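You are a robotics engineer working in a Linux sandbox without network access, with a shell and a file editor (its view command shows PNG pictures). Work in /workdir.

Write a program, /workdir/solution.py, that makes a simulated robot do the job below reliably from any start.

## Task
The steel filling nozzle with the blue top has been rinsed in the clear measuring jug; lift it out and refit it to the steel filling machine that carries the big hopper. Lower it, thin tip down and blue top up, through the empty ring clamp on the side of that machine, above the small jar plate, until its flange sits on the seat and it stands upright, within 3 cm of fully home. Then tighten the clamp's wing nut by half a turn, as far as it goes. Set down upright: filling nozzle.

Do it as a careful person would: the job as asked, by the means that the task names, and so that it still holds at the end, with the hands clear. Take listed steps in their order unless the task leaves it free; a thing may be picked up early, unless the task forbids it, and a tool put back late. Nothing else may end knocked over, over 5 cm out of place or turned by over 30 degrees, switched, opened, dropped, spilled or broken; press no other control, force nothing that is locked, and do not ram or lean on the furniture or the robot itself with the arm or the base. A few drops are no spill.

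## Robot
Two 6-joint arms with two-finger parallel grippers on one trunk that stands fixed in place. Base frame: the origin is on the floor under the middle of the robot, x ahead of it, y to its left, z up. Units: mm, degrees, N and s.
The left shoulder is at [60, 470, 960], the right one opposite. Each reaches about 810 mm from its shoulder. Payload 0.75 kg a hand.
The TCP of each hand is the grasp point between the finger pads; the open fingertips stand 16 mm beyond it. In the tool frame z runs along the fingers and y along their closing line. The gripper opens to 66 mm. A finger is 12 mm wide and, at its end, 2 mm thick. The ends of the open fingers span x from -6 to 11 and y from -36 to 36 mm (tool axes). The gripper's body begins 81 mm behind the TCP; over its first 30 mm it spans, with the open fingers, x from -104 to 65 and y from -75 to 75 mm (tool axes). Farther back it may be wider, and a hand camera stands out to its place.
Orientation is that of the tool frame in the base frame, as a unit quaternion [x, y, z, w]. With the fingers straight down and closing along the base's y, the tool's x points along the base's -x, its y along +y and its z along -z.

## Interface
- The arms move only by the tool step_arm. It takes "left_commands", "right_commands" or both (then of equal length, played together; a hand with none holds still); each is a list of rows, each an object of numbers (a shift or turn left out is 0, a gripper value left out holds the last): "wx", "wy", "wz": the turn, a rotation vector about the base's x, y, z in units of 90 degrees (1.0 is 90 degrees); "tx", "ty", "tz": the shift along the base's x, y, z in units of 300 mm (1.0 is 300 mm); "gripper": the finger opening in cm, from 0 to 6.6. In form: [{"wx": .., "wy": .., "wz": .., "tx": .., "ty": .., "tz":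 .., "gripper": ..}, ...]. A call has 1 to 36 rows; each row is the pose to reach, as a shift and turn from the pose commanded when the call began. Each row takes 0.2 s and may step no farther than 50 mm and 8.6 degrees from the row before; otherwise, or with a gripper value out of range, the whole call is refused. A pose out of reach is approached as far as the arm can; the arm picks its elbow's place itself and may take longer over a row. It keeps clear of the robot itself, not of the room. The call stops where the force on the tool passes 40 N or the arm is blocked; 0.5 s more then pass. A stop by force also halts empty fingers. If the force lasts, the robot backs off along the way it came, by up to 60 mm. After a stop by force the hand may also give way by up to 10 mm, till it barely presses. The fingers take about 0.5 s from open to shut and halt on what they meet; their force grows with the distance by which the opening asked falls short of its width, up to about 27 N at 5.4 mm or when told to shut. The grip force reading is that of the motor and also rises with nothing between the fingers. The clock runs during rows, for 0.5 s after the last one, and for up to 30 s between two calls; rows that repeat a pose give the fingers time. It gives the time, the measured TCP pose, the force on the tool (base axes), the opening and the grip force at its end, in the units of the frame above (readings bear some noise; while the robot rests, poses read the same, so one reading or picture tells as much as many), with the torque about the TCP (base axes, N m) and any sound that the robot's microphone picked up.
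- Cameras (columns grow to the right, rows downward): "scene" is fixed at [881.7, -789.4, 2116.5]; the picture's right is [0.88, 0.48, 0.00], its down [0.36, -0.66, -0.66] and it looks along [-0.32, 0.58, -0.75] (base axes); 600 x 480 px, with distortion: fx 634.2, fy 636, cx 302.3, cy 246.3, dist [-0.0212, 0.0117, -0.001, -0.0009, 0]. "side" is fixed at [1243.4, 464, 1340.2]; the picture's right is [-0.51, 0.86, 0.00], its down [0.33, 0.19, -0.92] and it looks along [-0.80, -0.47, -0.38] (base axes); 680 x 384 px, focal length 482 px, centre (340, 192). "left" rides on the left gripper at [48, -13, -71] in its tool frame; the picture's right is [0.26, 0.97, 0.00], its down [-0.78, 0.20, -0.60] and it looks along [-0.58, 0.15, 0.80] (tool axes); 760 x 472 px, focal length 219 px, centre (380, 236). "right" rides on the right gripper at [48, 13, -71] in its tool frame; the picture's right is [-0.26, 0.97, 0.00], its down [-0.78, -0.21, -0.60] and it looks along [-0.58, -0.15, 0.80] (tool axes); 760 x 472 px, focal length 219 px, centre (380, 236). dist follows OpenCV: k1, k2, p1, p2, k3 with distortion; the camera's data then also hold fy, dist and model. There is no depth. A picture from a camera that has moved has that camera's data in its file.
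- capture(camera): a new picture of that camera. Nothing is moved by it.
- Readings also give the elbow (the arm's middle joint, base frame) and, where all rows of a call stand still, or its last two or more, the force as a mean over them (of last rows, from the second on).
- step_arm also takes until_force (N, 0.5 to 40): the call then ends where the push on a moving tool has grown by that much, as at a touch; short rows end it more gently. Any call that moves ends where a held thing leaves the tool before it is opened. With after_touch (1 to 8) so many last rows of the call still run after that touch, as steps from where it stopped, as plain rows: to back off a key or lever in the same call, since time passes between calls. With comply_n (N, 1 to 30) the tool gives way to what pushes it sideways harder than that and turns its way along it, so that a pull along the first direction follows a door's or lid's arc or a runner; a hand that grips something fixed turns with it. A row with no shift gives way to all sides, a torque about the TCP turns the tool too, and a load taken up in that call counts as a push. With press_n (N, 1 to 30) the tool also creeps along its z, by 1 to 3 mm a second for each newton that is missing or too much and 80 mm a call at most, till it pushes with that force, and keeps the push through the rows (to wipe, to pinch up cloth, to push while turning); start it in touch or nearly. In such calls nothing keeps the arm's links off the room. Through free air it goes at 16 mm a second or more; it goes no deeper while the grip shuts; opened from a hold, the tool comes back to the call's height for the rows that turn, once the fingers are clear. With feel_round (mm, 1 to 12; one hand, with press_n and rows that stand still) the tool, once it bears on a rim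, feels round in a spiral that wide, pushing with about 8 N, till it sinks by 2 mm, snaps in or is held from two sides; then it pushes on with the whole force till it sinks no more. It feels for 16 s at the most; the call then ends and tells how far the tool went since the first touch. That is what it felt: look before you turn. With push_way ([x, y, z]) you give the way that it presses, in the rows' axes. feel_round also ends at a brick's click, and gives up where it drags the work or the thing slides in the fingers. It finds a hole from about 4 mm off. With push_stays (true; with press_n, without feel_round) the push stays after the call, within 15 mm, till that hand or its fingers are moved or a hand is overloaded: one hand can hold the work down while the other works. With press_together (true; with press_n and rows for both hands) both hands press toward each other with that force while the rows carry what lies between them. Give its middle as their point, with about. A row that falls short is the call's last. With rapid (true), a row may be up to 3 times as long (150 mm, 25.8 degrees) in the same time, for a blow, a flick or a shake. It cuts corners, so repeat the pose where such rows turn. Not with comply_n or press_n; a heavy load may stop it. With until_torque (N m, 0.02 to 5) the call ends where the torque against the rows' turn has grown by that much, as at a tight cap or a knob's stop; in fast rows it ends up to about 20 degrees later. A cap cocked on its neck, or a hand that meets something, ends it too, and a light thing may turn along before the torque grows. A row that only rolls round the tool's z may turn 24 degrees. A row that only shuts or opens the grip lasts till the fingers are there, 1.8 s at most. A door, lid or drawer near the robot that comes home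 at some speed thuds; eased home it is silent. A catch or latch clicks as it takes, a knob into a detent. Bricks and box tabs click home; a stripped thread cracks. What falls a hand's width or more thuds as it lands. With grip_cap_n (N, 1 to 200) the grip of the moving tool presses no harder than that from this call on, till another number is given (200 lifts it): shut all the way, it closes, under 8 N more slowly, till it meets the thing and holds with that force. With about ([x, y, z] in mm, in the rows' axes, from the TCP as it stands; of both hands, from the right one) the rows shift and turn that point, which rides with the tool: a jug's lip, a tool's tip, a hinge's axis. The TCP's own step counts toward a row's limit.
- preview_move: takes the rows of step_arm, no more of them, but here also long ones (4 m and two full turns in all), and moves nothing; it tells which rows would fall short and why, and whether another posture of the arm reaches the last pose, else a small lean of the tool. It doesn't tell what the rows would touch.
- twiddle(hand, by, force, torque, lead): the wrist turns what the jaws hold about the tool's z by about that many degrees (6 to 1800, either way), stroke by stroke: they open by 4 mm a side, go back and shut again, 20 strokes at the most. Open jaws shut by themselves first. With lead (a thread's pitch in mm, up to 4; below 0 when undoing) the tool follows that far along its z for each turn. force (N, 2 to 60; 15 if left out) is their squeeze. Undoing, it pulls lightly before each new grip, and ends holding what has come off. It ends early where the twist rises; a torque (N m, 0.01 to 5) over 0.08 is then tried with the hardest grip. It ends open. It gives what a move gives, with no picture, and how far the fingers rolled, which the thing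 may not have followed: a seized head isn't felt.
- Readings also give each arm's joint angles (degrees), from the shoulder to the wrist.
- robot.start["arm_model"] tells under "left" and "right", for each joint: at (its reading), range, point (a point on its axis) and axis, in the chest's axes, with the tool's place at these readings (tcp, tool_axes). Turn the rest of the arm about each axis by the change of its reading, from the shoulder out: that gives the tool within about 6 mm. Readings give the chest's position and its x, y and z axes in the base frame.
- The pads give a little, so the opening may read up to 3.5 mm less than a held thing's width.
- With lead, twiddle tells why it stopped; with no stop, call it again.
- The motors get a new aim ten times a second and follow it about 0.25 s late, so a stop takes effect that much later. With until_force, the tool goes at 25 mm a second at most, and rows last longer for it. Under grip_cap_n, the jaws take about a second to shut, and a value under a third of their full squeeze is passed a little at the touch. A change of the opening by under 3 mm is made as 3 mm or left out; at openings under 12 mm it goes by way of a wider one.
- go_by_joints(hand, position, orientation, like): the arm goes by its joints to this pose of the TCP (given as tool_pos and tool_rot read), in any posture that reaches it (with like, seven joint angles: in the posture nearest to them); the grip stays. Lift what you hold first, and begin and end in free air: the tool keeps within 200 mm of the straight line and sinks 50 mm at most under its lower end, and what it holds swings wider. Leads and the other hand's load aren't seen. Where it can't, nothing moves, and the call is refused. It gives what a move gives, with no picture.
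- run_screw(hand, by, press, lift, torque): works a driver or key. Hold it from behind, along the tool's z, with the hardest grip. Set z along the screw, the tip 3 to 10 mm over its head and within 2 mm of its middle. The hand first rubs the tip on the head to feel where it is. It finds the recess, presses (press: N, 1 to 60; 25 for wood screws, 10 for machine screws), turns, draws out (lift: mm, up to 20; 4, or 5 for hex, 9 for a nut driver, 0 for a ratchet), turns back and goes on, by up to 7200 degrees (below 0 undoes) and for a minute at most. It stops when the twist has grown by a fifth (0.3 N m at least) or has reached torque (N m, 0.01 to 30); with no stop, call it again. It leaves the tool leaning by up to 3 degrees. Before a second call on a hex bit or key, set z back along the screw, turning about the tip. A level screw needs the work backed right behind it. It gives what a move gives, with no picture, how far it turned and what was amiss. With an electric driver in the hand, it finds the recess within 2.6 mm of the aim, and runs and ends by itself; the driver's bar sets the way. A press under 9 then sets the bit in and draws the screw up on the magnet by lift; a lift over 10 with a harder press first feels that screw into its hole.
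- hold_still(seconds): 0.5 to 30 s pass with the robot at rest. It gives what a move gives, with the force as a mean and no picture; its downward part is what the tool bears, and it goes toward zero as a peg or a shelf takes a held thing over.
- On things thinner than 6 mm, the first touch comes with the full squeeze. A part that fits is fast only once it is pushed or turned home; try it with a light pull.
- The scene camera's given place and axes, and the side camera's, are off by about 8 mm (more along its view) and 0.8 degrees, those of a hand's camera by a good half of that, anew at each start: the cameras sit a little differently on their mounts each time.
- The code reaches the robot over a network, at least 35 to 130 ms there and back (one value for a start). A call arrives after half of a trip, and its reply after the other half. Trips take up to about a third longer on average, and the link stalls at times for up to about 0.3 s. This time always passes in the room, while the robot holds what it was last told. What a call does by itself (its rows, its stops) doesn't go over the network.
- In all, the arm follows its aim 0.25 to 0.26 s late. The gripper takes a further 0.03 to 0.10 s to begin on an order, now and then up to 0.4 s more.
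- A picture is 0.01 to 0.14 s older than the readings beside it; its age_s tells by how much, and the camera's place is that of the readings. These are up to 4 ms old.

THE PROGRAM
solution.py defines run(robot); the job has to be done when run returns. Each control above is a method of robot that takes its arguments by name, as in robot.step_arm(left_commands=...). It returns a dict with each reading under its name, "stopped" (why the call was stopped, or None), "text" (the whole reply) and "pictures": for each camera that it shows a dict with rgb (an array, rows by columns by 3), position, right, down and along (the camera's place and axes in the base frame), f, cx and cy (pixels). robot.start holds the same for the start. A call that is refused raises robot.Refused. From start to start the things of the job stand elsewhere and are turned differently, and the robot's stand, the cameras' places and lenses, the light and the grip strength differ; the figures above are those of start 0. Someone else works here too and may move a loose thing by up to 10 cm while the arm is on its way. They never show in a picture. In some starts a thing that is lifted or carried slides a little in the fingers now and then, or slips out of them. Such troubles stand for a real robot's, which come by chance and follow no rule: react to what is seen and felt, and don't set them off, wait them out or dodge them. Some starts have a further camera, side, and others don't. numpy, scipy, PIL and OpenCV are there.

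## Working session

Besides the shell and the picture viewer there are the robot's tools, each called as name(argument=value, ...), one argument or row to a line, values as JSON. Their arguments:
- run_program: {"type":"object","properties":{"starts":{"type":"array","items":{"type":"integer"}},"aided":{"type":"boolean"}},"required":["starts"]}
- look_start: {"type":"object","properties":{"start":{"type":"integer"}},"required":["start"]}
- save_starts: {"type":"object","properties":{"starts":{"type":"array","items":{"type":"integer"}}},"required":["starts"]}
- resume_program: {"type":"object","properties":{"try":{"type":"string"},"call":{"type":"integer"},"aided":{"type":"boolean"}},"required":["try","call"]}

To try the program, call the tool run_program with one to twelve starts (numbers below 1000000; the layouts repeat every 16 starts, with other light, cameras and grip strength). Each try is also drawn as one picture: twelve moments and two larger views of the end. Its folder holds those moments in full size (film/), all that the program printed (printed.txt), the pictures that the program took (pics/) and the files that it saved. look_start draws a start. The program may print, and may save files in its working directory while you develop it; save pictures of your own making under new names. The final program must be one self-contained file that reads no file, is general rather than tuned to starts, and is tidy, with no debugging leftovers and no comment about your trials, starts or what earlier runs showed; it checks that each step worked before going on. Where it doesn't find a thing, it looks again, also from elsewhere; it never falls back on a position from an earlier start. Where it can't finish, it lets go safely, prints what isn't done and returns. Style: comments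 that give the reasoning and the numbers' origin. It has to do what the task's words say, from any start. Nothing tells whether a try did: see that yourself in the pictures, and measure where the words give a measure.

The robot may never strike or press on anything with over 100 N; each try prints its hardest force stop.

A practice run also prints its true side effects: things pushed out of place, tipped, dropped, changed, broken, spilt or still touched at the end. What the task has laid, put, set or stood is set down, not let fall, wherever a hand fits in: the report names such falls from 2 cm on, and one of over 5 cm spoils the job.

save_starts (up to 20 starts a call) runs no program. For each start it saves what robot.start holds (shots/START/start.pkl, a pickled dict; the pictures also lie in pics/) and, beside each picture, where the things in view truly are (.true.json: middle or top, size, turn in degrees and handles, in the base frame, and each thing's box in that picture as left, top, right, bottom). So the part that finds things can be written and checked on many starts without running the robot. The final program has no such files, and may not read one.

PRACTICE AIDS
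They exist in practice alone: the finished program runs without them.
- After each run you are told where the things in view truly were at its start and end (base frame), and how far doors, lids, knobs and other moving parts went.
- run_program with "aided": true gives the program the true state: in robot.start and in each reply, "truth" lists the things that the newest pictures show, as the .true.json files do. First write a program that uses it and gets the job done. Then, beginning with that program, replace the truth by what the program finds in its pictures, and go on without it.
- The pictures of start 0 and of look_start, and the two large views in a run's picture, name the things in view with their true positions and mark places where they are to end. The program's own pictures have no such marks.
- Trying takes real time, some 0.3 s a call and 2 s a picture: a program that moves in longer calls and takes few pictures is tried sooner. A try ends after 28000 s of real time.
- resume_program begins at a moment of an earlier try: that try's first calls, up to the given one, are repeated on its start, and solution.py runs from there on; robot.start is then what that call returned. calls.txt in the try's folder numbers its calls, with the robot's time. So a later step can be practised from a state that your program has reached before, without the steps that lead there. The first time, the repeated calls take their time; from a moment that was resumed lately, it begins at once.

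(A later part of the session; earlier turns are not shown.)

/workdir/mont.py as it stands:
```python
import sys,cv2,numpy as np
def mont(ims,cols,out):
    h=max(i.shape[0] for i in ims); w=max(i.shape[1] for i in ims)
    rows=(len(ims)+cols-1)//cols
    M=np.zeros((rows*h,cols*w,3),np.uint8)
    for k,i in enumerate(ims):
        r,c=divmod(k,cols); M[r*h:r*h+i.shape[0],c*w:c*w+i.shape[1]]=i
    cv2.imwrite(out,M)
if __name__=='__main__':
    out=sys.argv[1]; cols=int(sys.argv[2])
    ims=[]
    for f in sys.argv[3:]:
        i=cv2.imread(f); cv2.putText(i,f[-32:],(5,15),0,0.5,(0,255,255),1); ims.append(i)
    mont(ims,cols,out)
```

View /workdir/v/a.png

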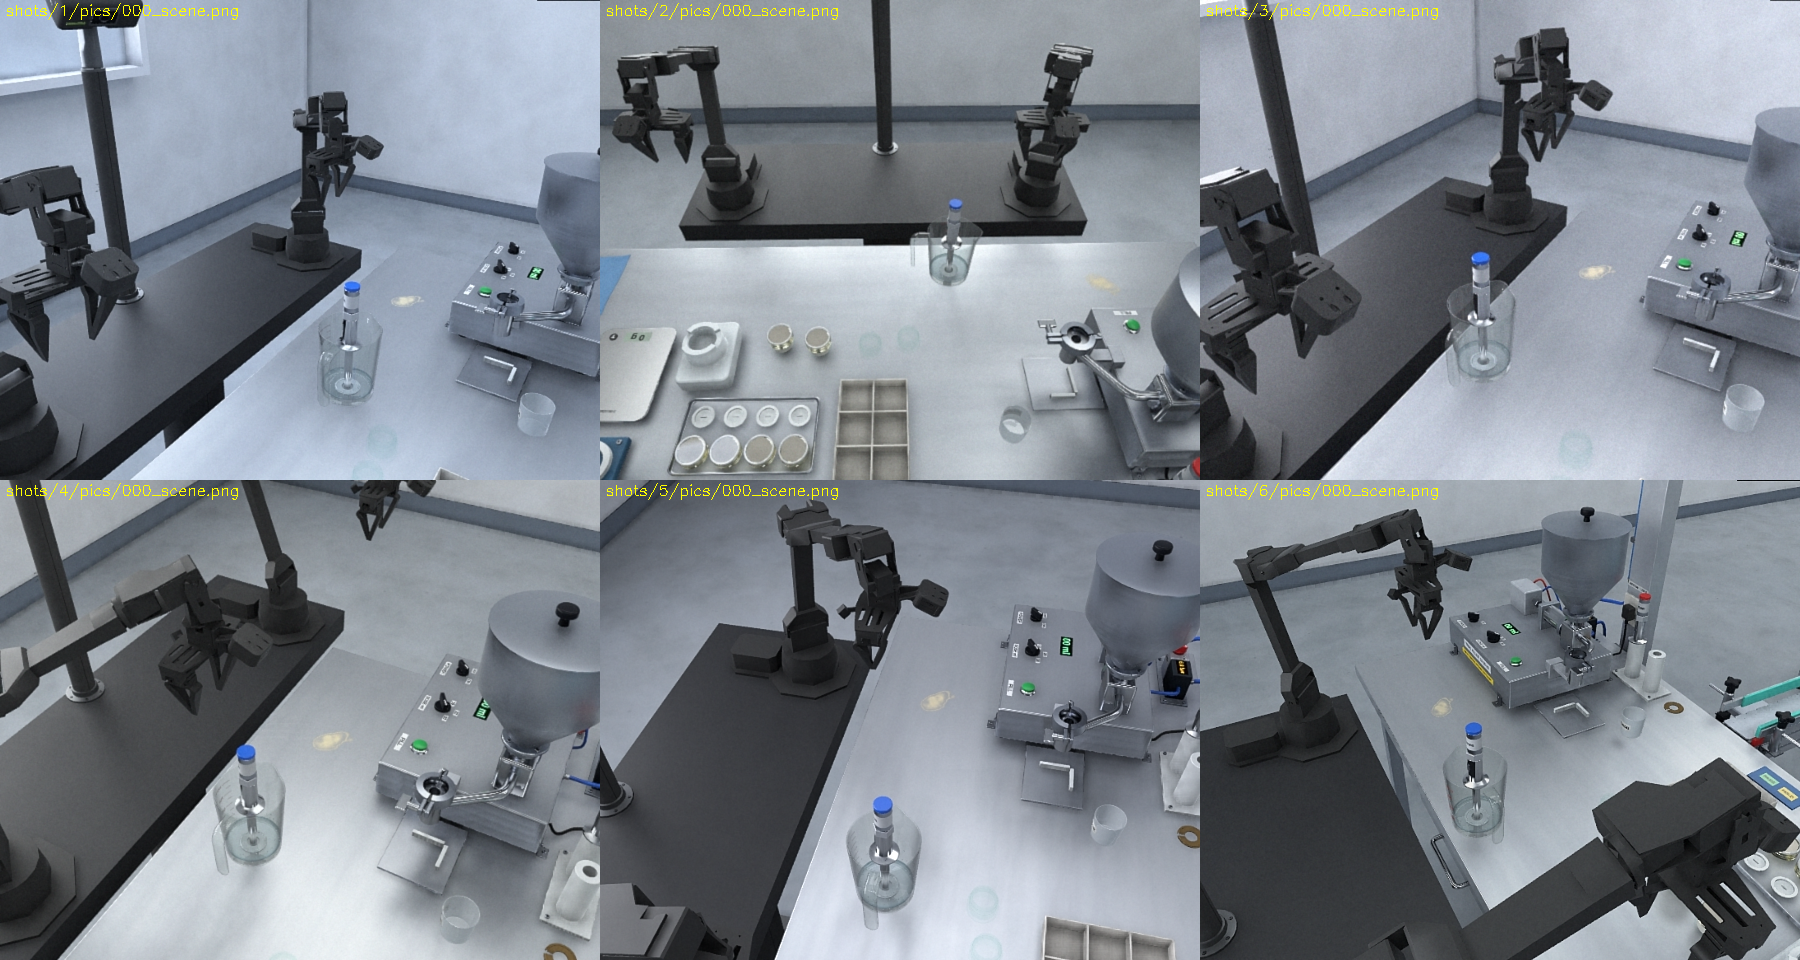

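View /workdir/v/b.png

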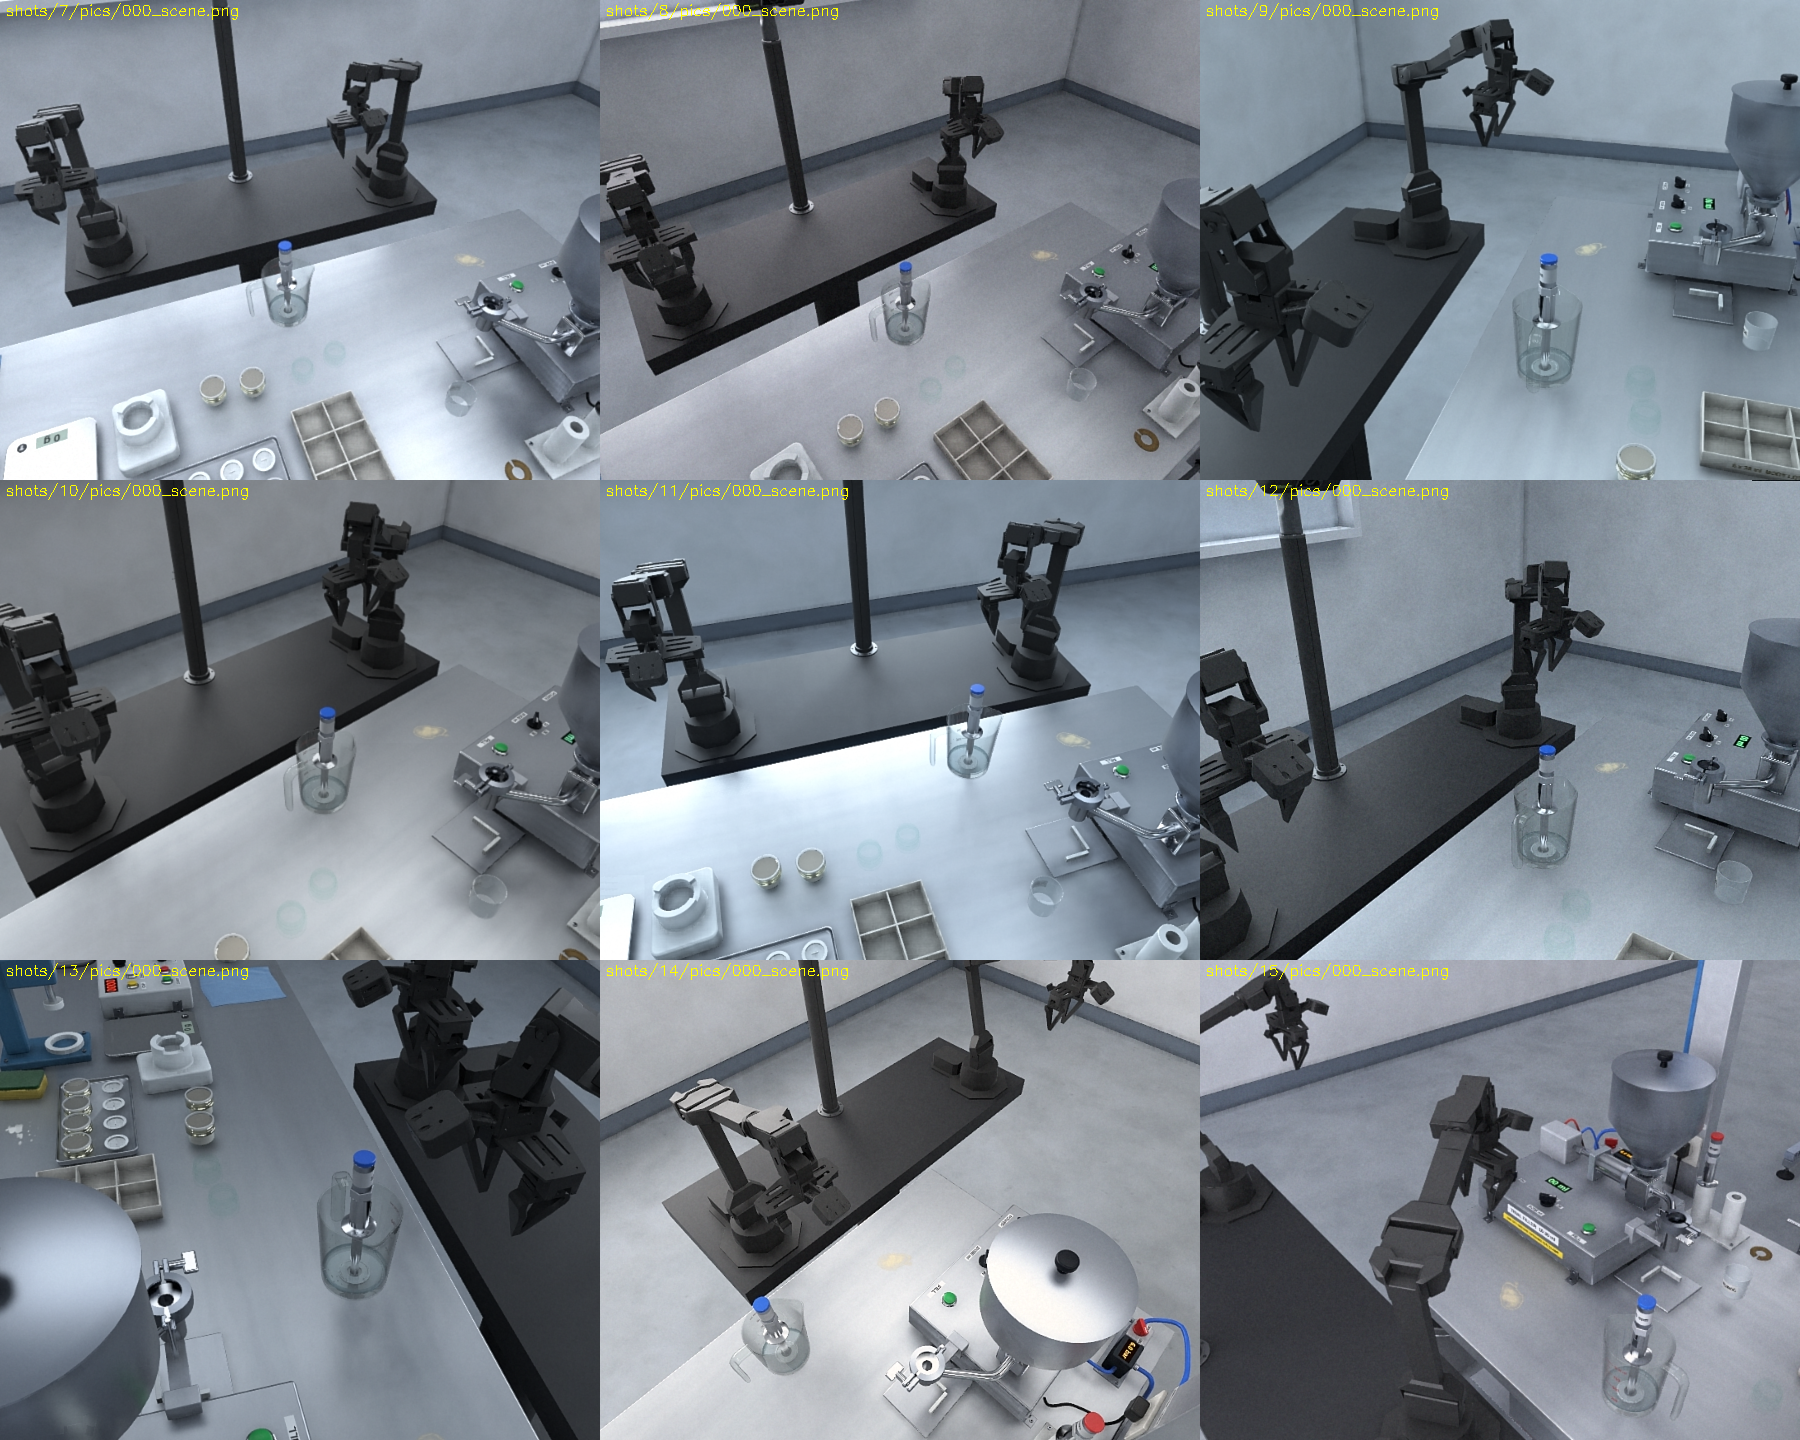

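View /workdir/v/c.png

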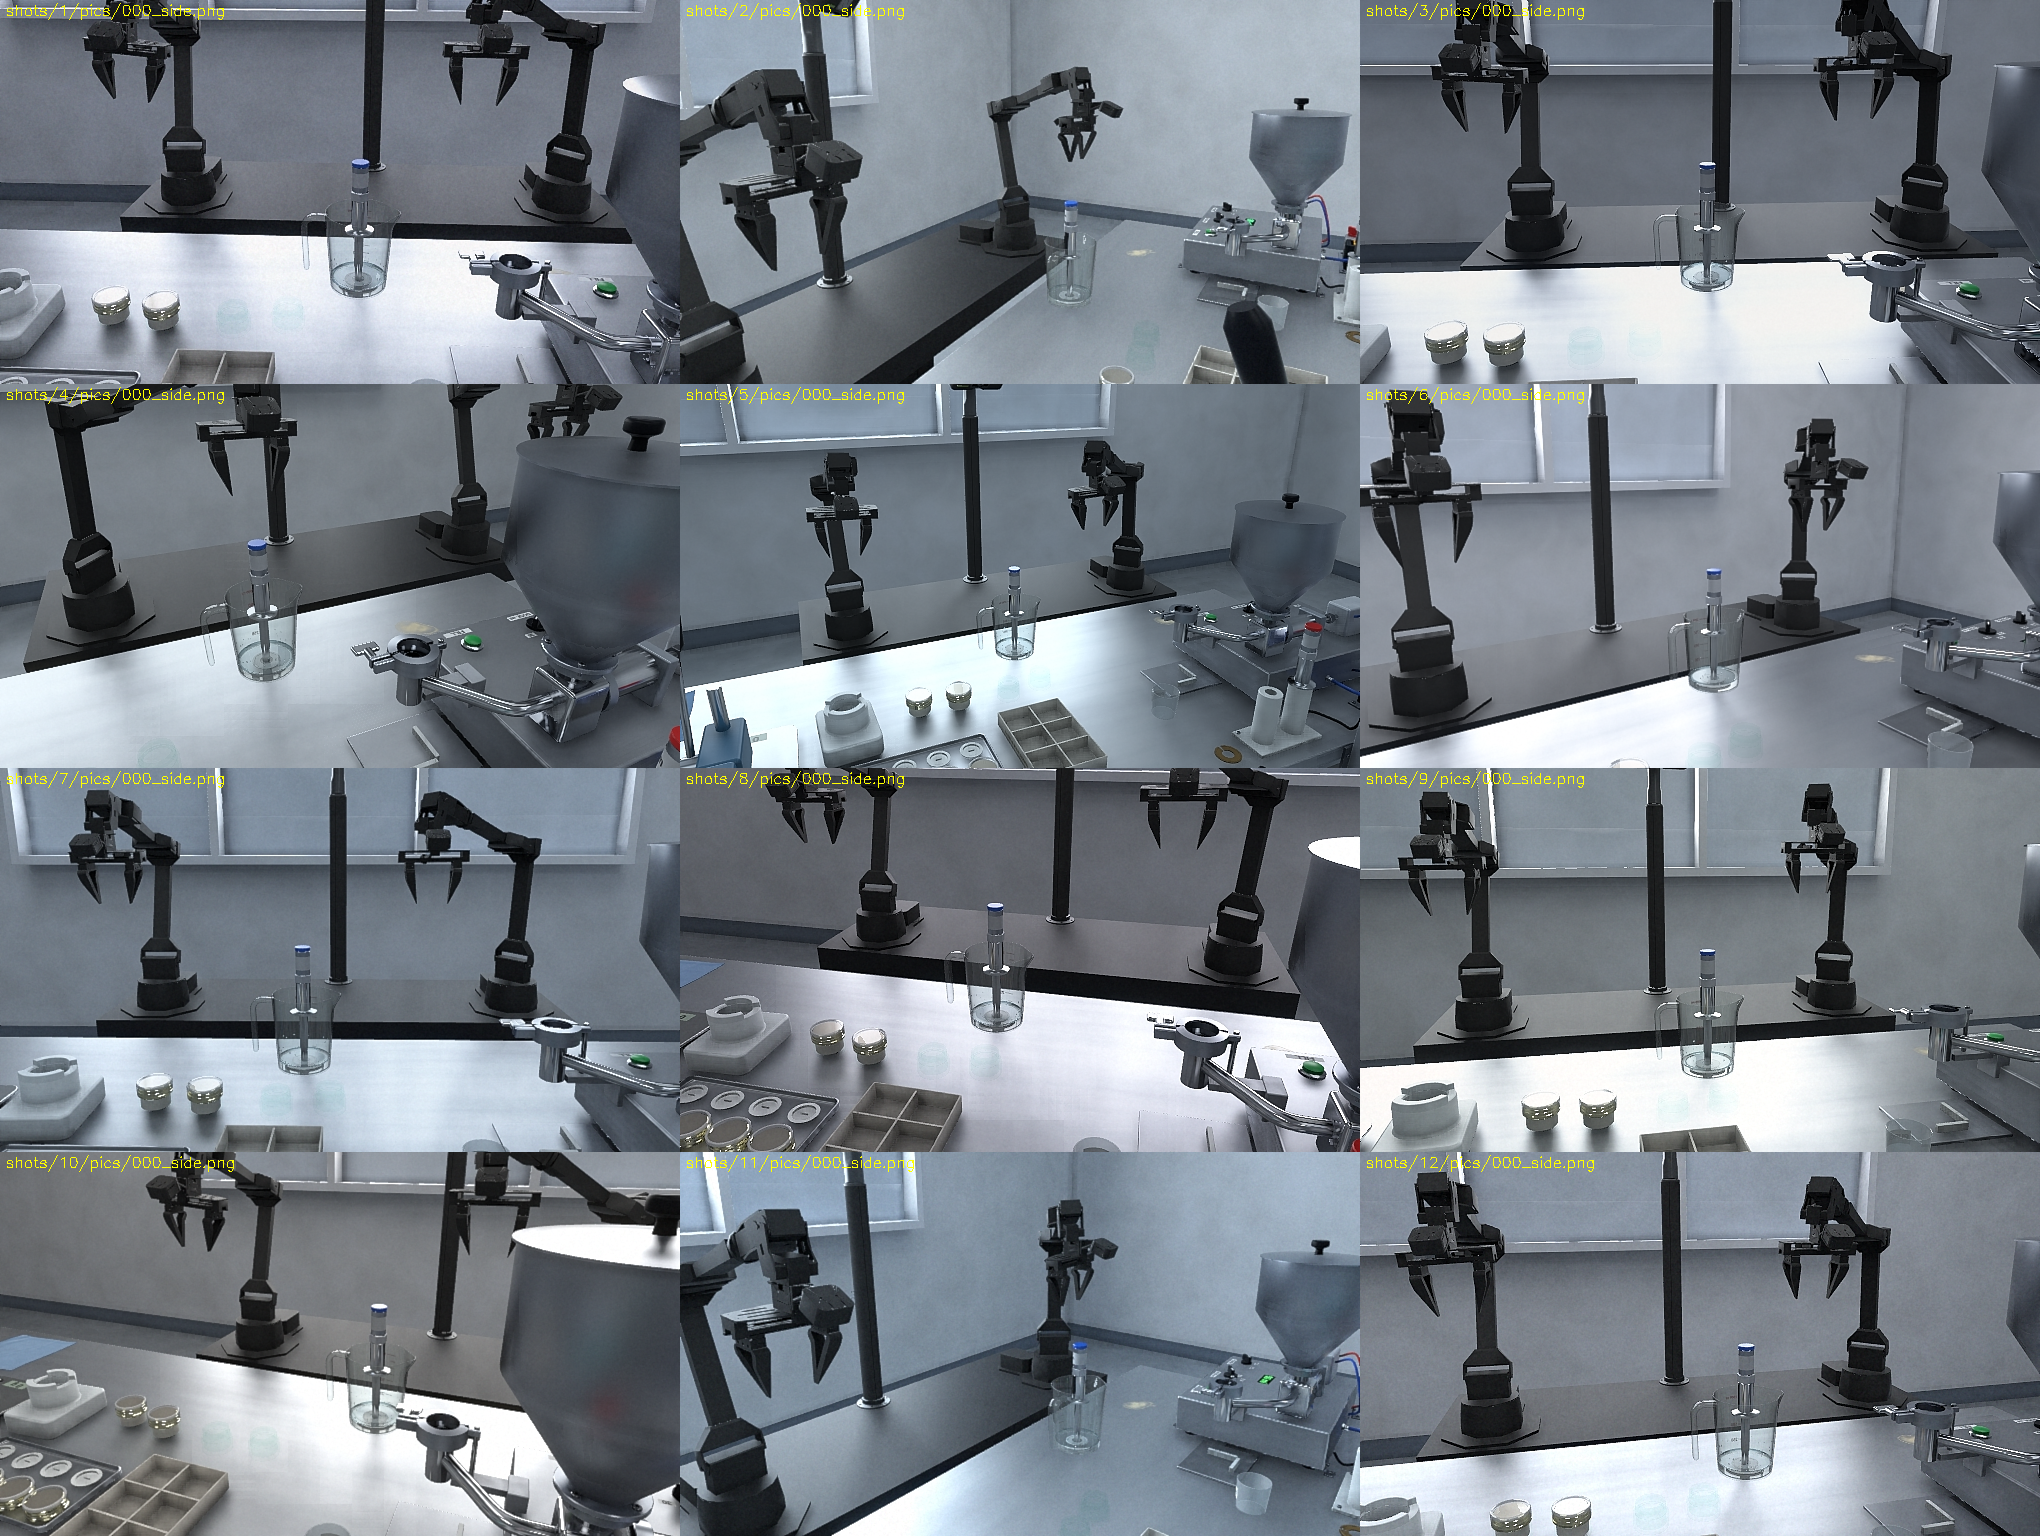

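```bash
cd /workdir; cat > zoom.py <<'E'
import sys,cv2,numpy as np,json,pickle
from mont import mont
def proj(c,P):
    P=np.atleast_2d(P)-np.array(c['position']); z=P@np.array(c['along'])
    x=P@np.array(c['right'])/z; y=P@np.array(c['down'])/z
    return np.c_[c['cx']+c['f']*x,c['cy']+c.get('fy',c['f'])*y],z
if __name__=='__main__':
  for nm,out,off,half in (('wide filling nozzle','v/a.png',0,140),('nozzle holder','v/b.png',95,90)):
    ims=[]
    for s,cam in [(4,'side'),(3,'side'),(8,'side'),(10,'side'),(13,'scene'),(2,'scene'),(14,'scene'),(4,'scene'),(6,'side'),(11,'side'),(13,'side'),(15,'scene')]:
        st=pickle.load(open(f'shots/{s}/start.pkl','rb')); c=st['pictures'][cam]
        t=[x for x in json.load(open(f'shots/{s}/pics/000_{cam}.true.json'))['things'] if x['name']==nm][0]
        P=np.array(t.get('centre',t.get('top')))+[0,0,off]
        uv,z=proj(c,P); u,v=uv[0]; r=half*c['f']/z[0]; k=240/r
        M=np.array([[k,0,240-k*u],[0,k,240-k*v]])
        ims.append(cv2.warpAffine(c['rgb'][...,::-1].copy(),M,(480,480),flags=cv2.INTER_CUBIC))
    mont(ims,4,out)
E
python3 zoom.py
```

```text
(no output)
```

View /workdir/v/a.png

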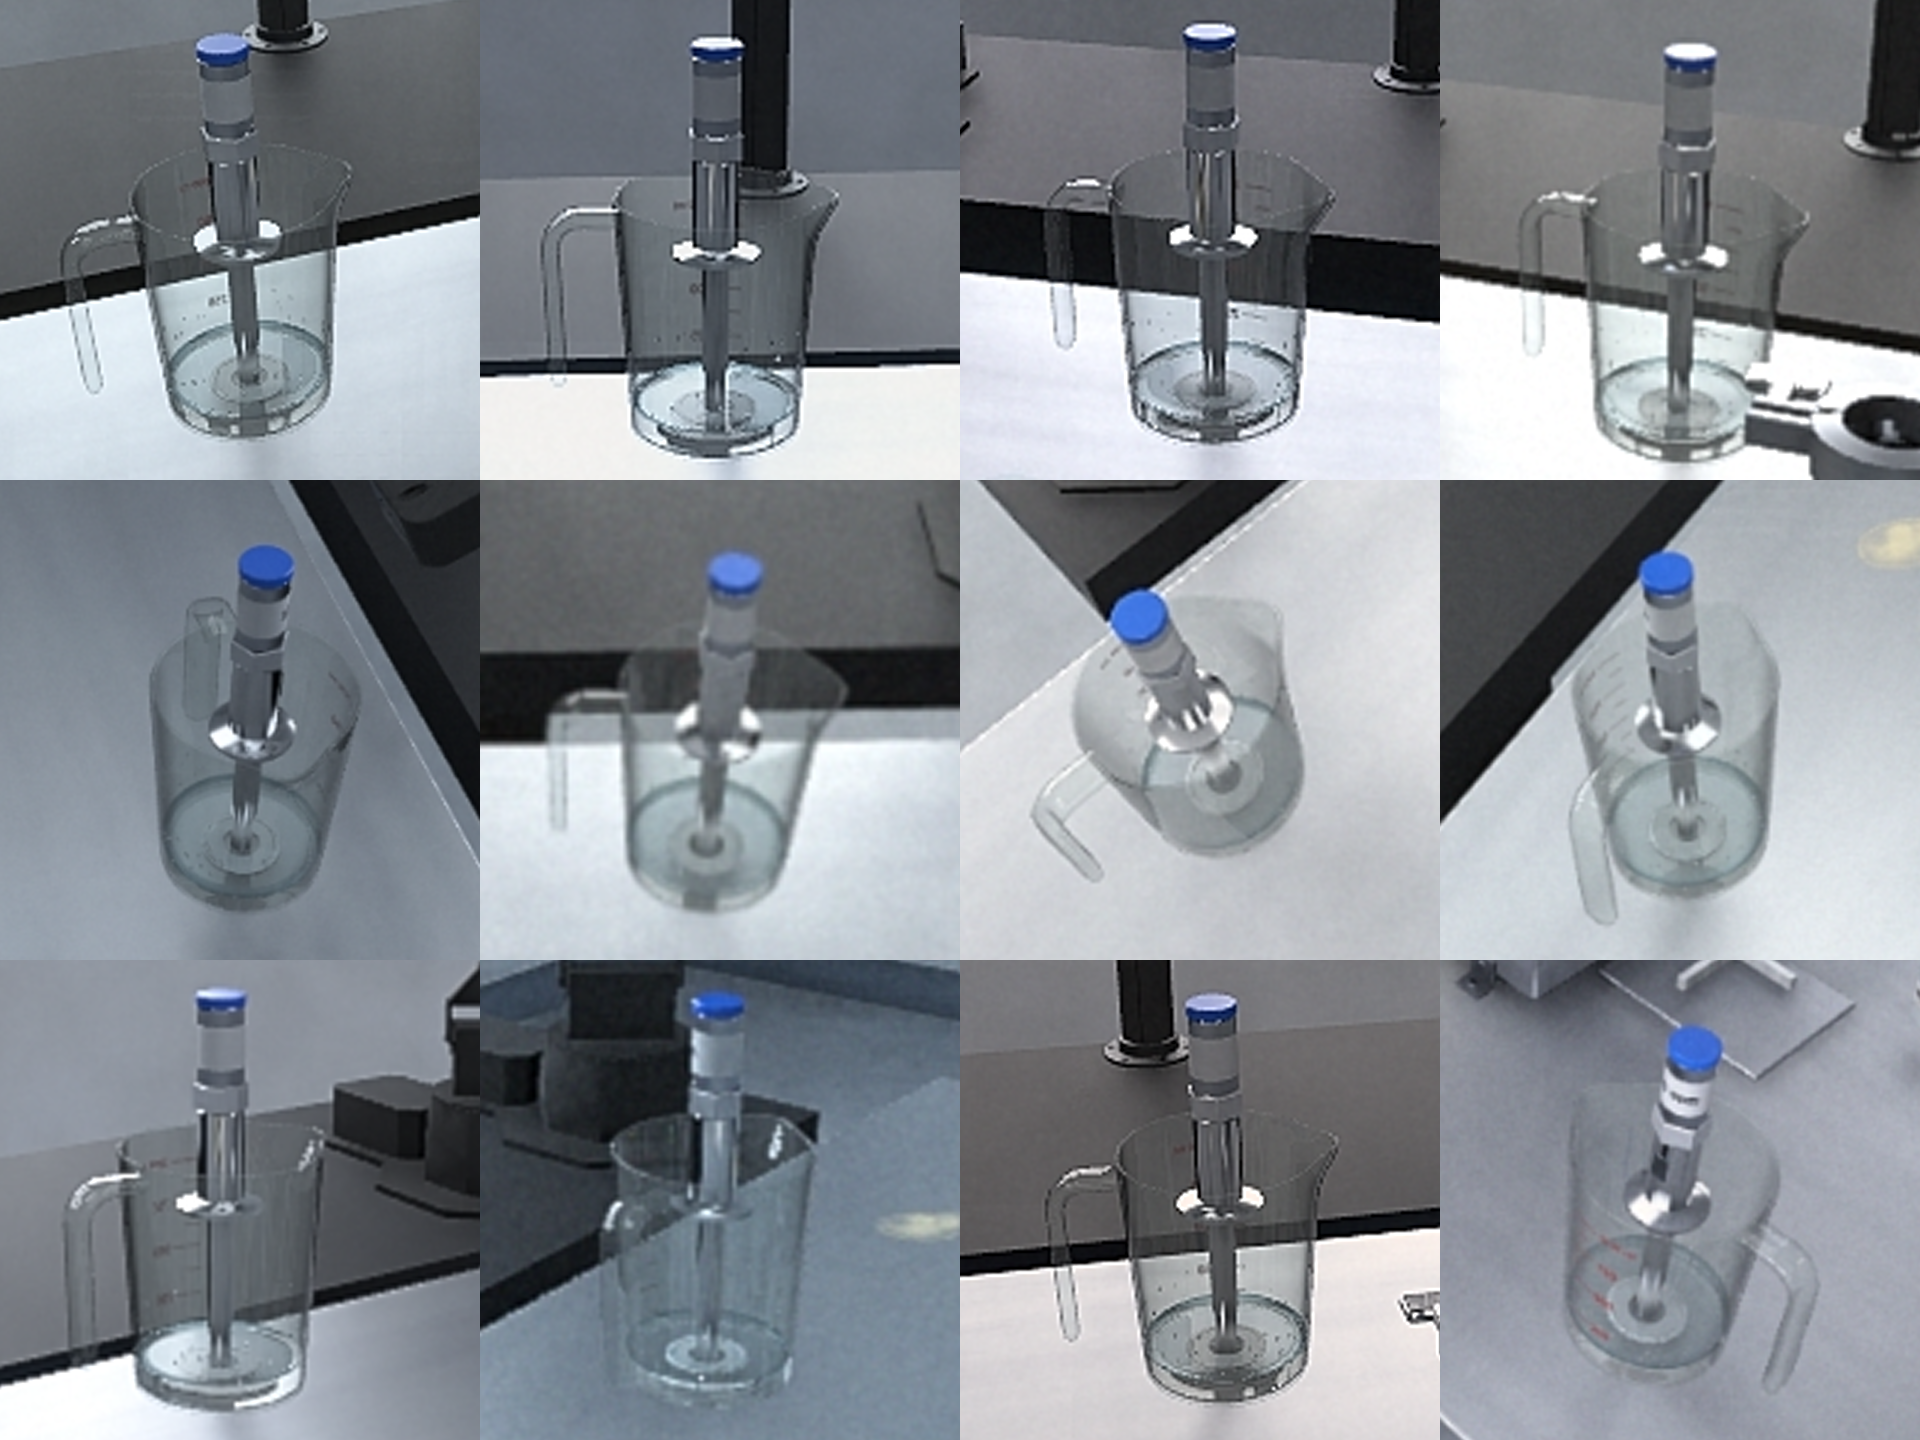

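View /workdir/v/b.png

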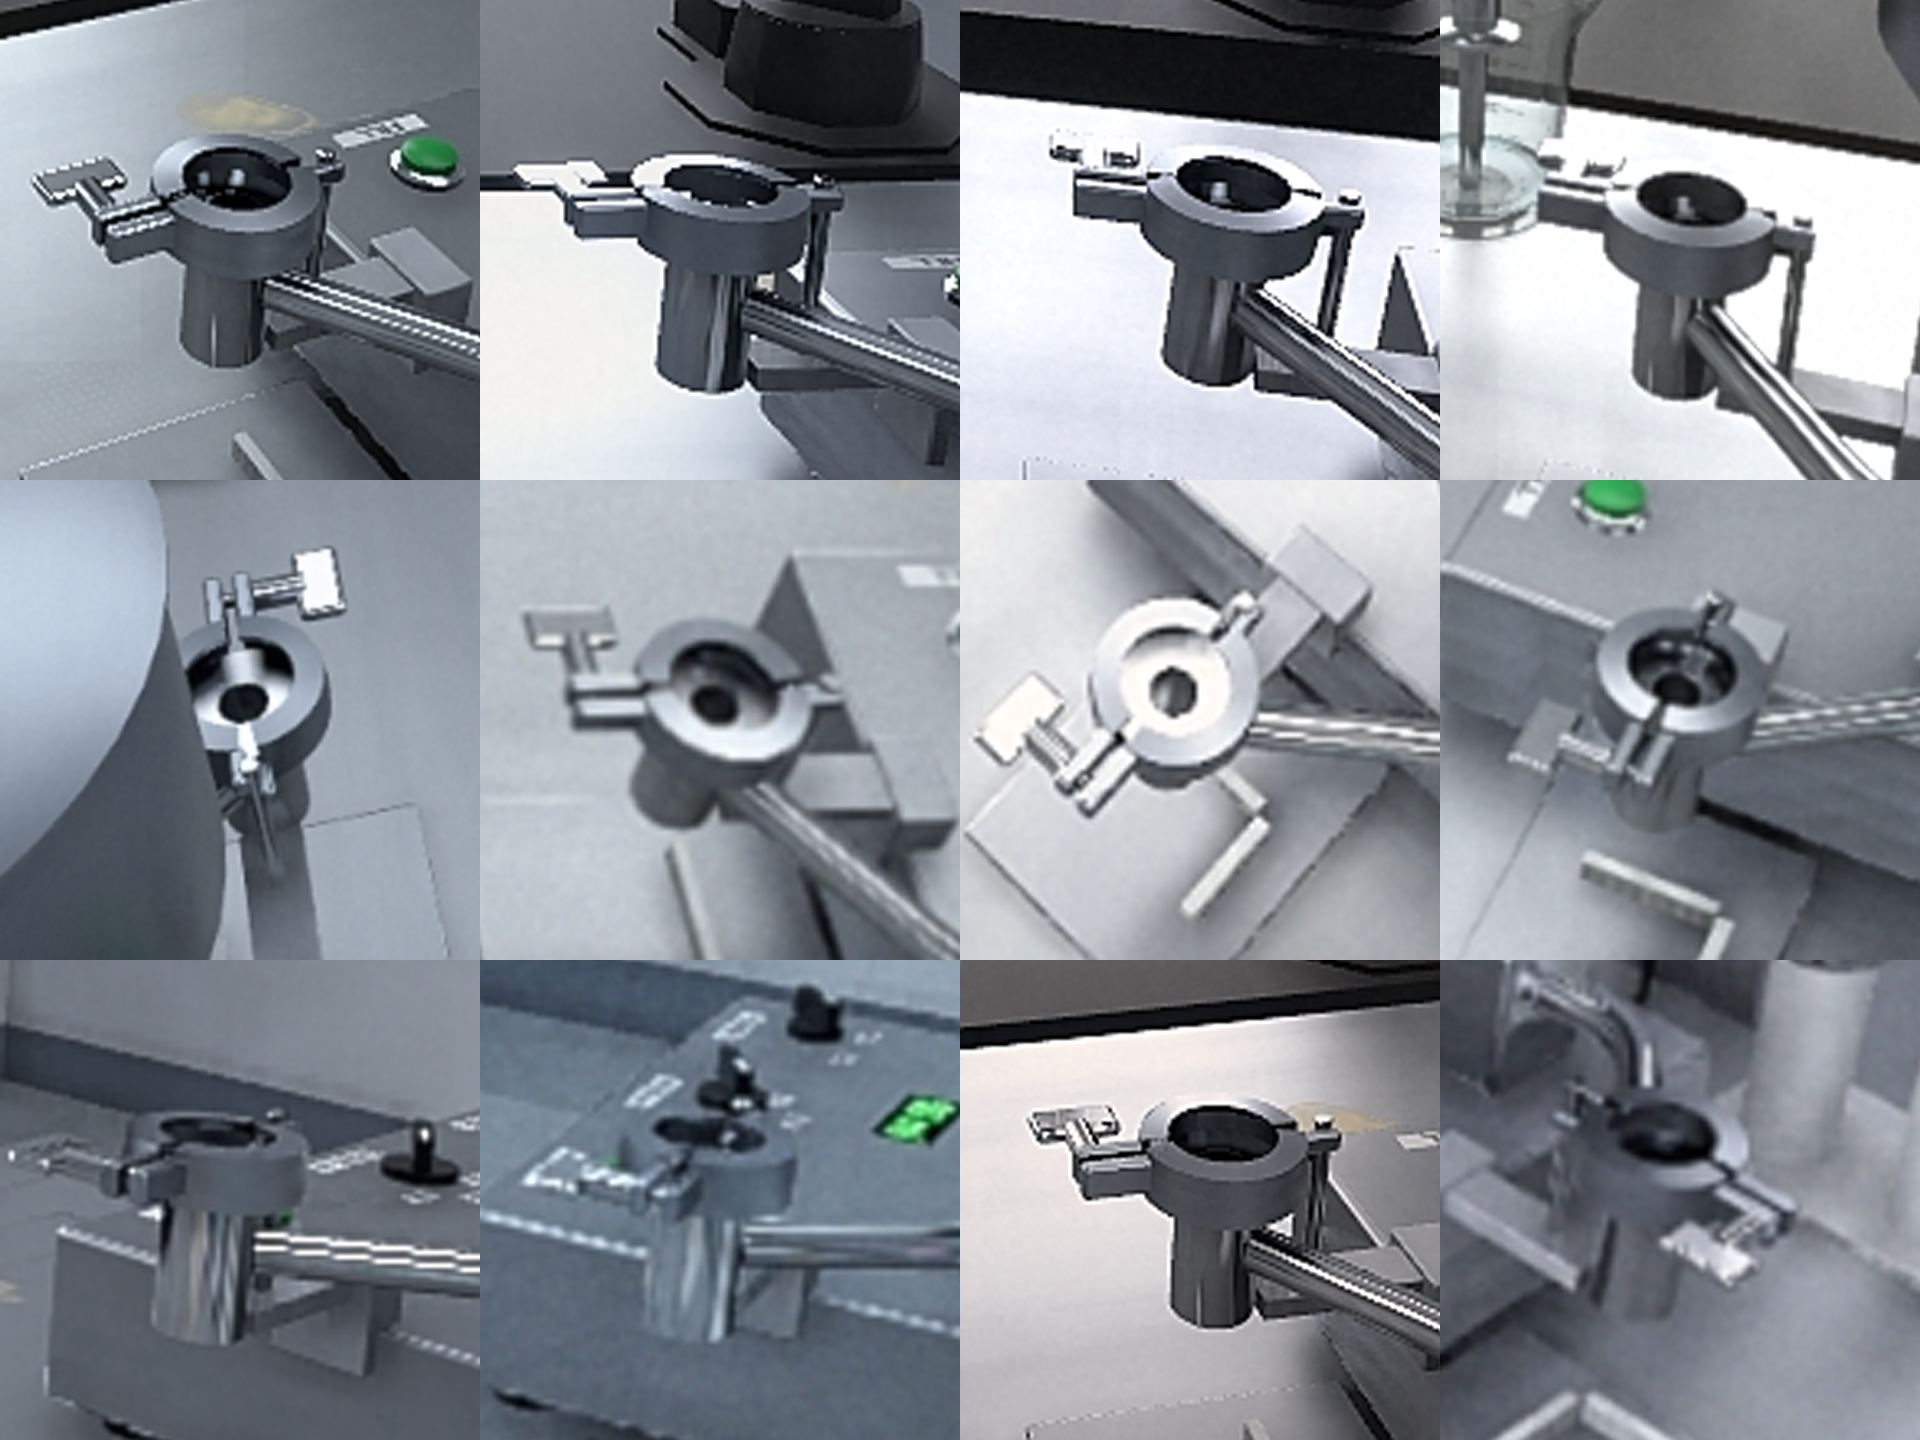

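```bash
cd /workdir; cat > kin.py <<'E'
import numpy as np
from scipy.spatial.transform import Rotation as Rot

def rotv(v):
    return Rot.from_rotvec(v).as_matrix()

def tool_rot(yaw, pitch=0.0, roll=0.0):
    """fingers point along heading yaw, pitch degrees below level; roll 0: camera on top"""
    base = np.array([[0, 0, 1.], [0, -1, 0], [1, 0, 0]])
    return Rot.from_euler('ZYX', [yaw, pitch, roll], degrees=True).as_matrix() @ base

class Kin:
    IDX = [0, 1, 3, 4, 5, 6]
    def __init__(self, start, side):
        m = start['arm_model'][side]
        C = np.array(start['chest axes']).T
        o = np.array(start['chest position'])
        self.at = np.array(m['at'])[self.IDX]
        self.rng = np.array(m['range'])[self.IDX]
        self.pt = np.array(m['point'])[self.IDX] @ C.T + o
        ax = np.array(m['axis'])[self.IDX] @ C.T
        self.ax = ax / np.linalg.norm(ax, axis=1)[:, None]
        self.tcp = C @ m['tcp'] + o
        self.R0 = Rot.from_matrix(C @ np.array(m['tool_axes']).T).as_matrix()
    def fk(self, q):
        R = np.eye(3); t = np.zeros(3); P = []; A = []
        for i in range(6):
            P.append(R @ self.pt[i] + t); A.append(R @ self.ax[i])
            Ri = rotv(self.ax[i] * np.radians(q[i] - self.at[i]))
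            t = t + R @ (self.pt[i] - Ri @ self.pt[i]); R = R @ Ri
        return R @ self.tcp + t, R @ self.R0, np.array(P), np.array(A)
    def ik(self, p, R, q0, n=60):
        q = np.array(q0, float)
        for _ in range(n):
            pc, Rc, P, A = self.fk(q)
            e = np.r_[p - pc, 200 * Rot.from_matrix(R @ Rc.T).as_rotvec()]
            if np.abs(e).max() < 0.05: break
            J = np.r_[np.cross(A, pc - P).T, 200 * A.T]
            dq = np.degrees(J.T @ np.linalg.solve(J @ J.T + 25 * np.eye(6), e))
            dq *= min(1, 25 / np.abs(dq).max())
            q = np.clip(q + dq, self.rng[:, 0], self.rng[:, 1])
        return q, np.linalg.norm(e)
    def iks(self, p, R):
        out = []
        for q4 in (-135, -45, 45, 135):
            for q5 in (-40, 40):
                for q6 in (-100, 100):
                    best = None
                    az = np.arctan2(*(p - 200 * R[:, 2] - self.pt[1])[1::-1])
                    az0 = np.arctan2(*(self.pt[4] - self.pt[1])[1::-1])
                    q1 = self.at[0] + np.degrees(az - az0) * self.ax[0][2]
                    q, e = self.ik(p, R, [q1, 0, 90, q4, q5, q6])
                    if e < 1 and not any(np.abs(q - o).max() < 3 for o in out): out.append(q)
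        return out
E
cat > t1.py <<'E'
import pickle,json
from kin import *
np.set_printoptions(precision=0,suppress=True)
for s in [0,2,3,4,5,6,7,11,14]:
    st=pickle.load(open(f'shots/{s}/start.pkl','rb'))
    T={x['name']:x for x in json.load(open(f'shots/{s}/pics/000_scene.true.json'))['things']}
    n=np.array(T['wide filling nozzle']['centre']); h=np.array(T['nozzle holder']['top'])
    side='left' if h[1]>0 else 'right'
    k=Kin(st,side)
    az=lambda p: np.degrees(np.arctan2(*(p-k.pt[1])[1::-1]))
    print('start',s,side,'az noz',az(n),np.linalg.norm((n-k.pt[1])[:2]),'az hold',az(h),np.linalg.norm((h-k.pt[1])[:2]))
    for d in (-15,15):
        print('  pick',d,k.iks(np.r_[n[:2],1050],tool_rot(az(n)+d)))
        print('  above',d,k.iks(np.r_[h[:2],1245],tool_rot(az(h)+d)))
        print('  seat',d,k.iks(np.r_[h[:2],1116],tool_rot(az(h)+d)))
    print('  nut',k.iks(h+[-35,-48,105],tool_rot(0,0,90)))
E
python3 t1.py
```

```text
start 0 left az noz -45.144599064447895 588.3854264000767 az hold -12.272702508136012 706.1373874820679
  pick -15 [array([  38.,   19.,  106.,  -35.,  -41., -152.]), array([ 38.,  19., 106., 145.,  41.,  28.])]
  above -15 [array([   7.,   37.,   38., -125.,  -26.,  -52.]), array([  7.,  37.,  38.,  55.,  26., 128.])]
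  seat -15 [array([   7.,   35.,   66.,  -64.,  -23., -118.]), array([  7.,  35.,  66., 116.,  23.,  62.])]
  pick 15 [array([  53.,   19.,  106., -145.,   41.,  -28.]), array([ 53.,  19., 106.,  35., -41., 152.])]
  above 15 [array([  18.,   37.,   38.,  -55.,   26., -128.]), array([ 18.,  37.,  38., 125., -26.,  52.])]
  seat 15 [array([  18.,   35.,   66., -116.,   23.,  -62.]), array([ 18.,  35.,  66.,  64., -23., 118.])]
  nut [array([  24.,   38.,   80., -137.,   35., -128.]), array([ 24.,  38.,  80.,  43., -36.,  52.])]
start 2 left az noz -42.97495621897251 440.2367772006333 az hold -8.888031473029223 647.8796338827144
  pick -15 [array([  31.,   -3.,  139.,  -35.,  -51., -156.]), array([ 31.,  -3., 139., 145.,  51.,  24.])]
  above -15 [array([   2.,   20.,   65., -101.,  -22.,  -78.]), array([  2.,  20.,  66.,  79.,  22., 102.])]
  seat -15 [array([   2.,   23.,   85.,  -51.,  -28., -133.]), array([  2.,  23.,  85., 129.,  28.,  47.])]
  pick 15 [array([  55.,   -3.,  139., -145.,   51.,  -24.]), array([ 55.,  -3., 139.,  35., -51., 156.])]
  above 15 [array([  15.,   20.,   66.,  -79.,   22., -102.]), array([ 15.,  20.,  66., 101., -22.,  78.])]
  seat 15 [array([  15.,   23.,   85., -129.,   28.,  -47.]), array([ 15.,  23.,  85.,  51., -28., 133.])]
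  nut [array([  20.,   27.,   99., -148.,   41., -115.]), array([ 20.,  27.,  99.,  32., -41.,  65.])]
start 3 left az noz -65.21957664488306 606.0000330032994 az hold -30.69164444239027 686.1049773904865
  pick -15 [array([  58.,   22.,  102.,  -36.,  -40., -151.]), array([ 58.,  22., 102., 144.,  40.,  29.])]
  above -15 [array([  25.,   30.,   50., -115.,  -23.,  -63.]), array([ 25.,  30.,  50.,  65.,  23., 117.])]
  seat -15 [array([  25.,   31.,   73.,  -58.,  -25., -125.]), array([ 25.,  31.,  73., 122.,  25.,  55.])]
  pick 15 [array([  72.,   22.,  102., -144.,   40.,  -29.]), array([ 72.,  22., 102.,  36., -40., 151.])]
  above 15 [array([  37.,   30.,   50.,  -65.,   23., -117.]), array([ 37.,  30.,  50., 115., -23.,  63.])]
  seat 15 [array([  37.,   31.,   73., -122.,   25.,  -55.]), array([ 37.,  31.,  73.,  58., -25., 125.])]
  nut [array([ 48.,  45.,  66.,  72., -52.,  27.]), array([  48.,   45.,   66., -108.,   52., -153.])]
start 4 right az noz 40.81176981817949 416.3248971656632 az hold 33.467669812416815 707.3867541875519
  pick -15 [array([  54.,   -7.,  143., -143.,   52.,  -25.]), array([ 54.,  -7., 143.,  37., -52., 155.])]
  above -15 [array([  39.,   37.,   37.,  -54.,   26., -128.]), array([ 39.,  37.,  37., 126., -26.,  51.])]
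  seat -15 [array([  39.,   35.,   65., -116.,   23.,  -62.]), array([ 39.,  35.,  65.,  64., -23., 118.])]
  pick 15 [array([  28.,   -7.,  143.,  -37.,  -52., -156.]), array([ 28.,  -7., 143., 143.,  52.,  24.])]
  above 15 [array([  28.,   37.,   37., -126.,  -26.,  -51.]), array([ 28.,  37.,  37.,  54.,  26., 128.])]
  seat 15 [array([  28.,   35.,   65.,  -64.,  -23., -118.]), array([ 28.,  35.,  65., 116.,  23.,  62.])]
  nut [array([  44.,   37.,   81.,   64.,  -51., -143.]), array([  44.,   37.,   81., -116.,   50.,   37.])]
start 5 left az noz -60.377783672252846 637.2919268278863 az hold -22.963773059854553 640.7807737440318
  pick -15 [array([  54.,   27.,   93.,  -38.,  -37., -148.]), array([ 54.,  27.,  93., 142.,  37.,  32.])]
  above -15 [array([ 16.,  18.,  68., -99., -22., -80.]), array([ 16.,  18.,  68.,  81.,  22., 100.])]
  seat -15 [array([  16.,   22.,   87.,  -50.,  -29., -134.]), array([ 16.,  22.,  87., 130.,  29.,  46.])]
  pick 15 [array([  67.,   27.,   93., -142.,   37.,  -32.]), array([ 67.,  27.,  93.,  38., -37., 148.])]
  above 15 [array([  30.,   18.,   68.,  -81.,   22., -100.]), array([ 30.,  18.,  68.,  99., -22.,  80.])]
  seat 15 [array([  30.,   22.,   87., -130.,   29.,  -46.]), array([ 30.,  22.,  87.,  50., -29., 134.])]
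  nut [array([  40.,   32.,   90., -122.,   50., -136.]), array([ 40.,  32.,  90.,  58., -50.,  44.])]
start 6 left az noz -62.13665463644108 509.2386866686387 az hold -22.980236962926416 640.8588300086064
  pick -15 [array([  53.,    7.,  125.,  -34.,  -47., -155.]), array([ 53.,   7., 125., 146.,  47.,  25.])]
  above -15 [array([ 16.,  18.,  68., -99., -22., -80.]), array([ 16.,  18.,  68.,  81.,  22., 100.])]
  seat -15 [array([  16.,   22.,   87.,  -50.,  -29., -134.]), array([ 16.,  22.,  87., 130.,  29.,  46.])]
  pick 15 [array([  71.,    7.,  125., -146.,   47.,  -25.]), array([ 71.,   7., 125.,  34., -47., 155.])]
  above 15 [array([  30.,   18.,   68.,  -81.,   22., -100.]), array([ 30.,  18.,  68.,  99., -22.,  80.])]
  seat 15 [array([  30.,   22.,   87., -130.,   29.,  -46.]), array([ 30.,  22.,  87.,  50., -29., 134.])]
  nut [array([  40.,   32.,   90., -122.,   50., -136.]), array([ 40.,  32.,  90.,  58., -50.,  44.])]
start 7 left az noz -51.25112053164662 663.0365072905112 az hold -12.272702508136012 706.1373874820679
  pick -15 [array([  45.,   31.,   86.,  -41.,  -34., -145.]), array([ 45.,  31.,  86., 139.,  34.,  35.])]
  above -15 [array([   7.,   37.,   38., -125.,  -26.,  -52.]), array([  7.,  37.,  38.,  55.,  26., 128.])]
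  seat -15 [array([   7.,   35.,   66.,  -64.,  -23., -118.]), array([  7.,  35.,  66., 116.,  23.,  62.])]
  pick 15 [array([  58.,   31.,   86., -139.,   34.,  -35.]), array([ 58.,  31.,  86.,  41., -34., 145.])]
  above 15 [array([  18.,   37.,   38.,  -55.,   26., -128.]), array([ 18.,  37.,  38., 125., -26.,  52.])]
  seat 15 [array([  18.,   35.,   66., -116.,   23.,  -62.]), array([ 18.,  35.,  66.,  64., -23., 118.])]
  nut [array([  24.,   38.,   80., -137.,   35., -128.]), array([ 24.,  38.,  80.,  43., -36.,  52.])]
start 11 left az noz -48.17507251964989 472.36532472229584 az hold -22.963773059854553 640.7807737440318
  pick -15 [array([  38.,    2.,  132.,  -34.,  -50., -156.]), array([ 38.,   2., 132., 146.,  49.,  24.])]
  above -15 [array([ 16.,  18.,  68., -99., -22., -80.]), array([ 16.,  18.,  68.,  81.,  22., 100.])]
  seat -15 [array([  16.,   22.,   87.,  -50.,  -29., -134.]), array([ 16.,  22.,  87., 130.,  29.,  46.])]
  pick 15 [array([  59.,    2.,  132., -146.,   49.,  -24.]), array([ 59.,   2., 132.,  34., -50., 156.])]
  above 15 [array([  30.,   18.,   68.,  -81.,   22., -100.]), array([ 30.,  18.,  68.,  99., -22.,  80.])]
  seat 15 [array([  30.,   22.,   87., -130.,   29.,  -46.]), array([ 30.,  22.,  87.,  50., -29., 134.])]
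  nut [array([  40.,   32.,   90., -122.,   50., -136.]), array([ 40.,  32.,  90.,  58., -50.,  44.])]
start 14 right az noz -25.77339938494822 349.5755140166428 az hold -0.9713511395961969 589.8847684082035
  pick -15 [array([  -8.,  -20.,  155., -137.,   54.,  -29.]), array([ -7., -20., 155.,  43., -54., 151.])]
  above -15 [array([  6.,   8.,  83., -92.,  22., -88.]), array([  6.,   8.,  83.,  88., -22.,  92.])]
  seat -15 [array([   6.,   13.,  101., -135.,   32.,  -40.]), array([  6.,  13., 101.,  45., -33., 140.])]
  pick 15 [array([ -44.,  -20.,  155.,  -43.,  -54., -151.]), array([-44., -20., 155., 137.,  54.,  29.])]
  above 15 [array([ -8.,   8.,  83., -88., -22., -92.]), array([-8.,  8., 83., 92., 22., 88.])]
  seat 15 [array([  -8.,   13.,  101.,  -45.,  -33., -140.]), array([ -8.,  13., 101., 135.,  32.,  40.])]
  nut [array([ -9.,  17., 117., -13., -45., -81.]), array([ -9.,  17., 117., 167.,  44.,  99.])]
```

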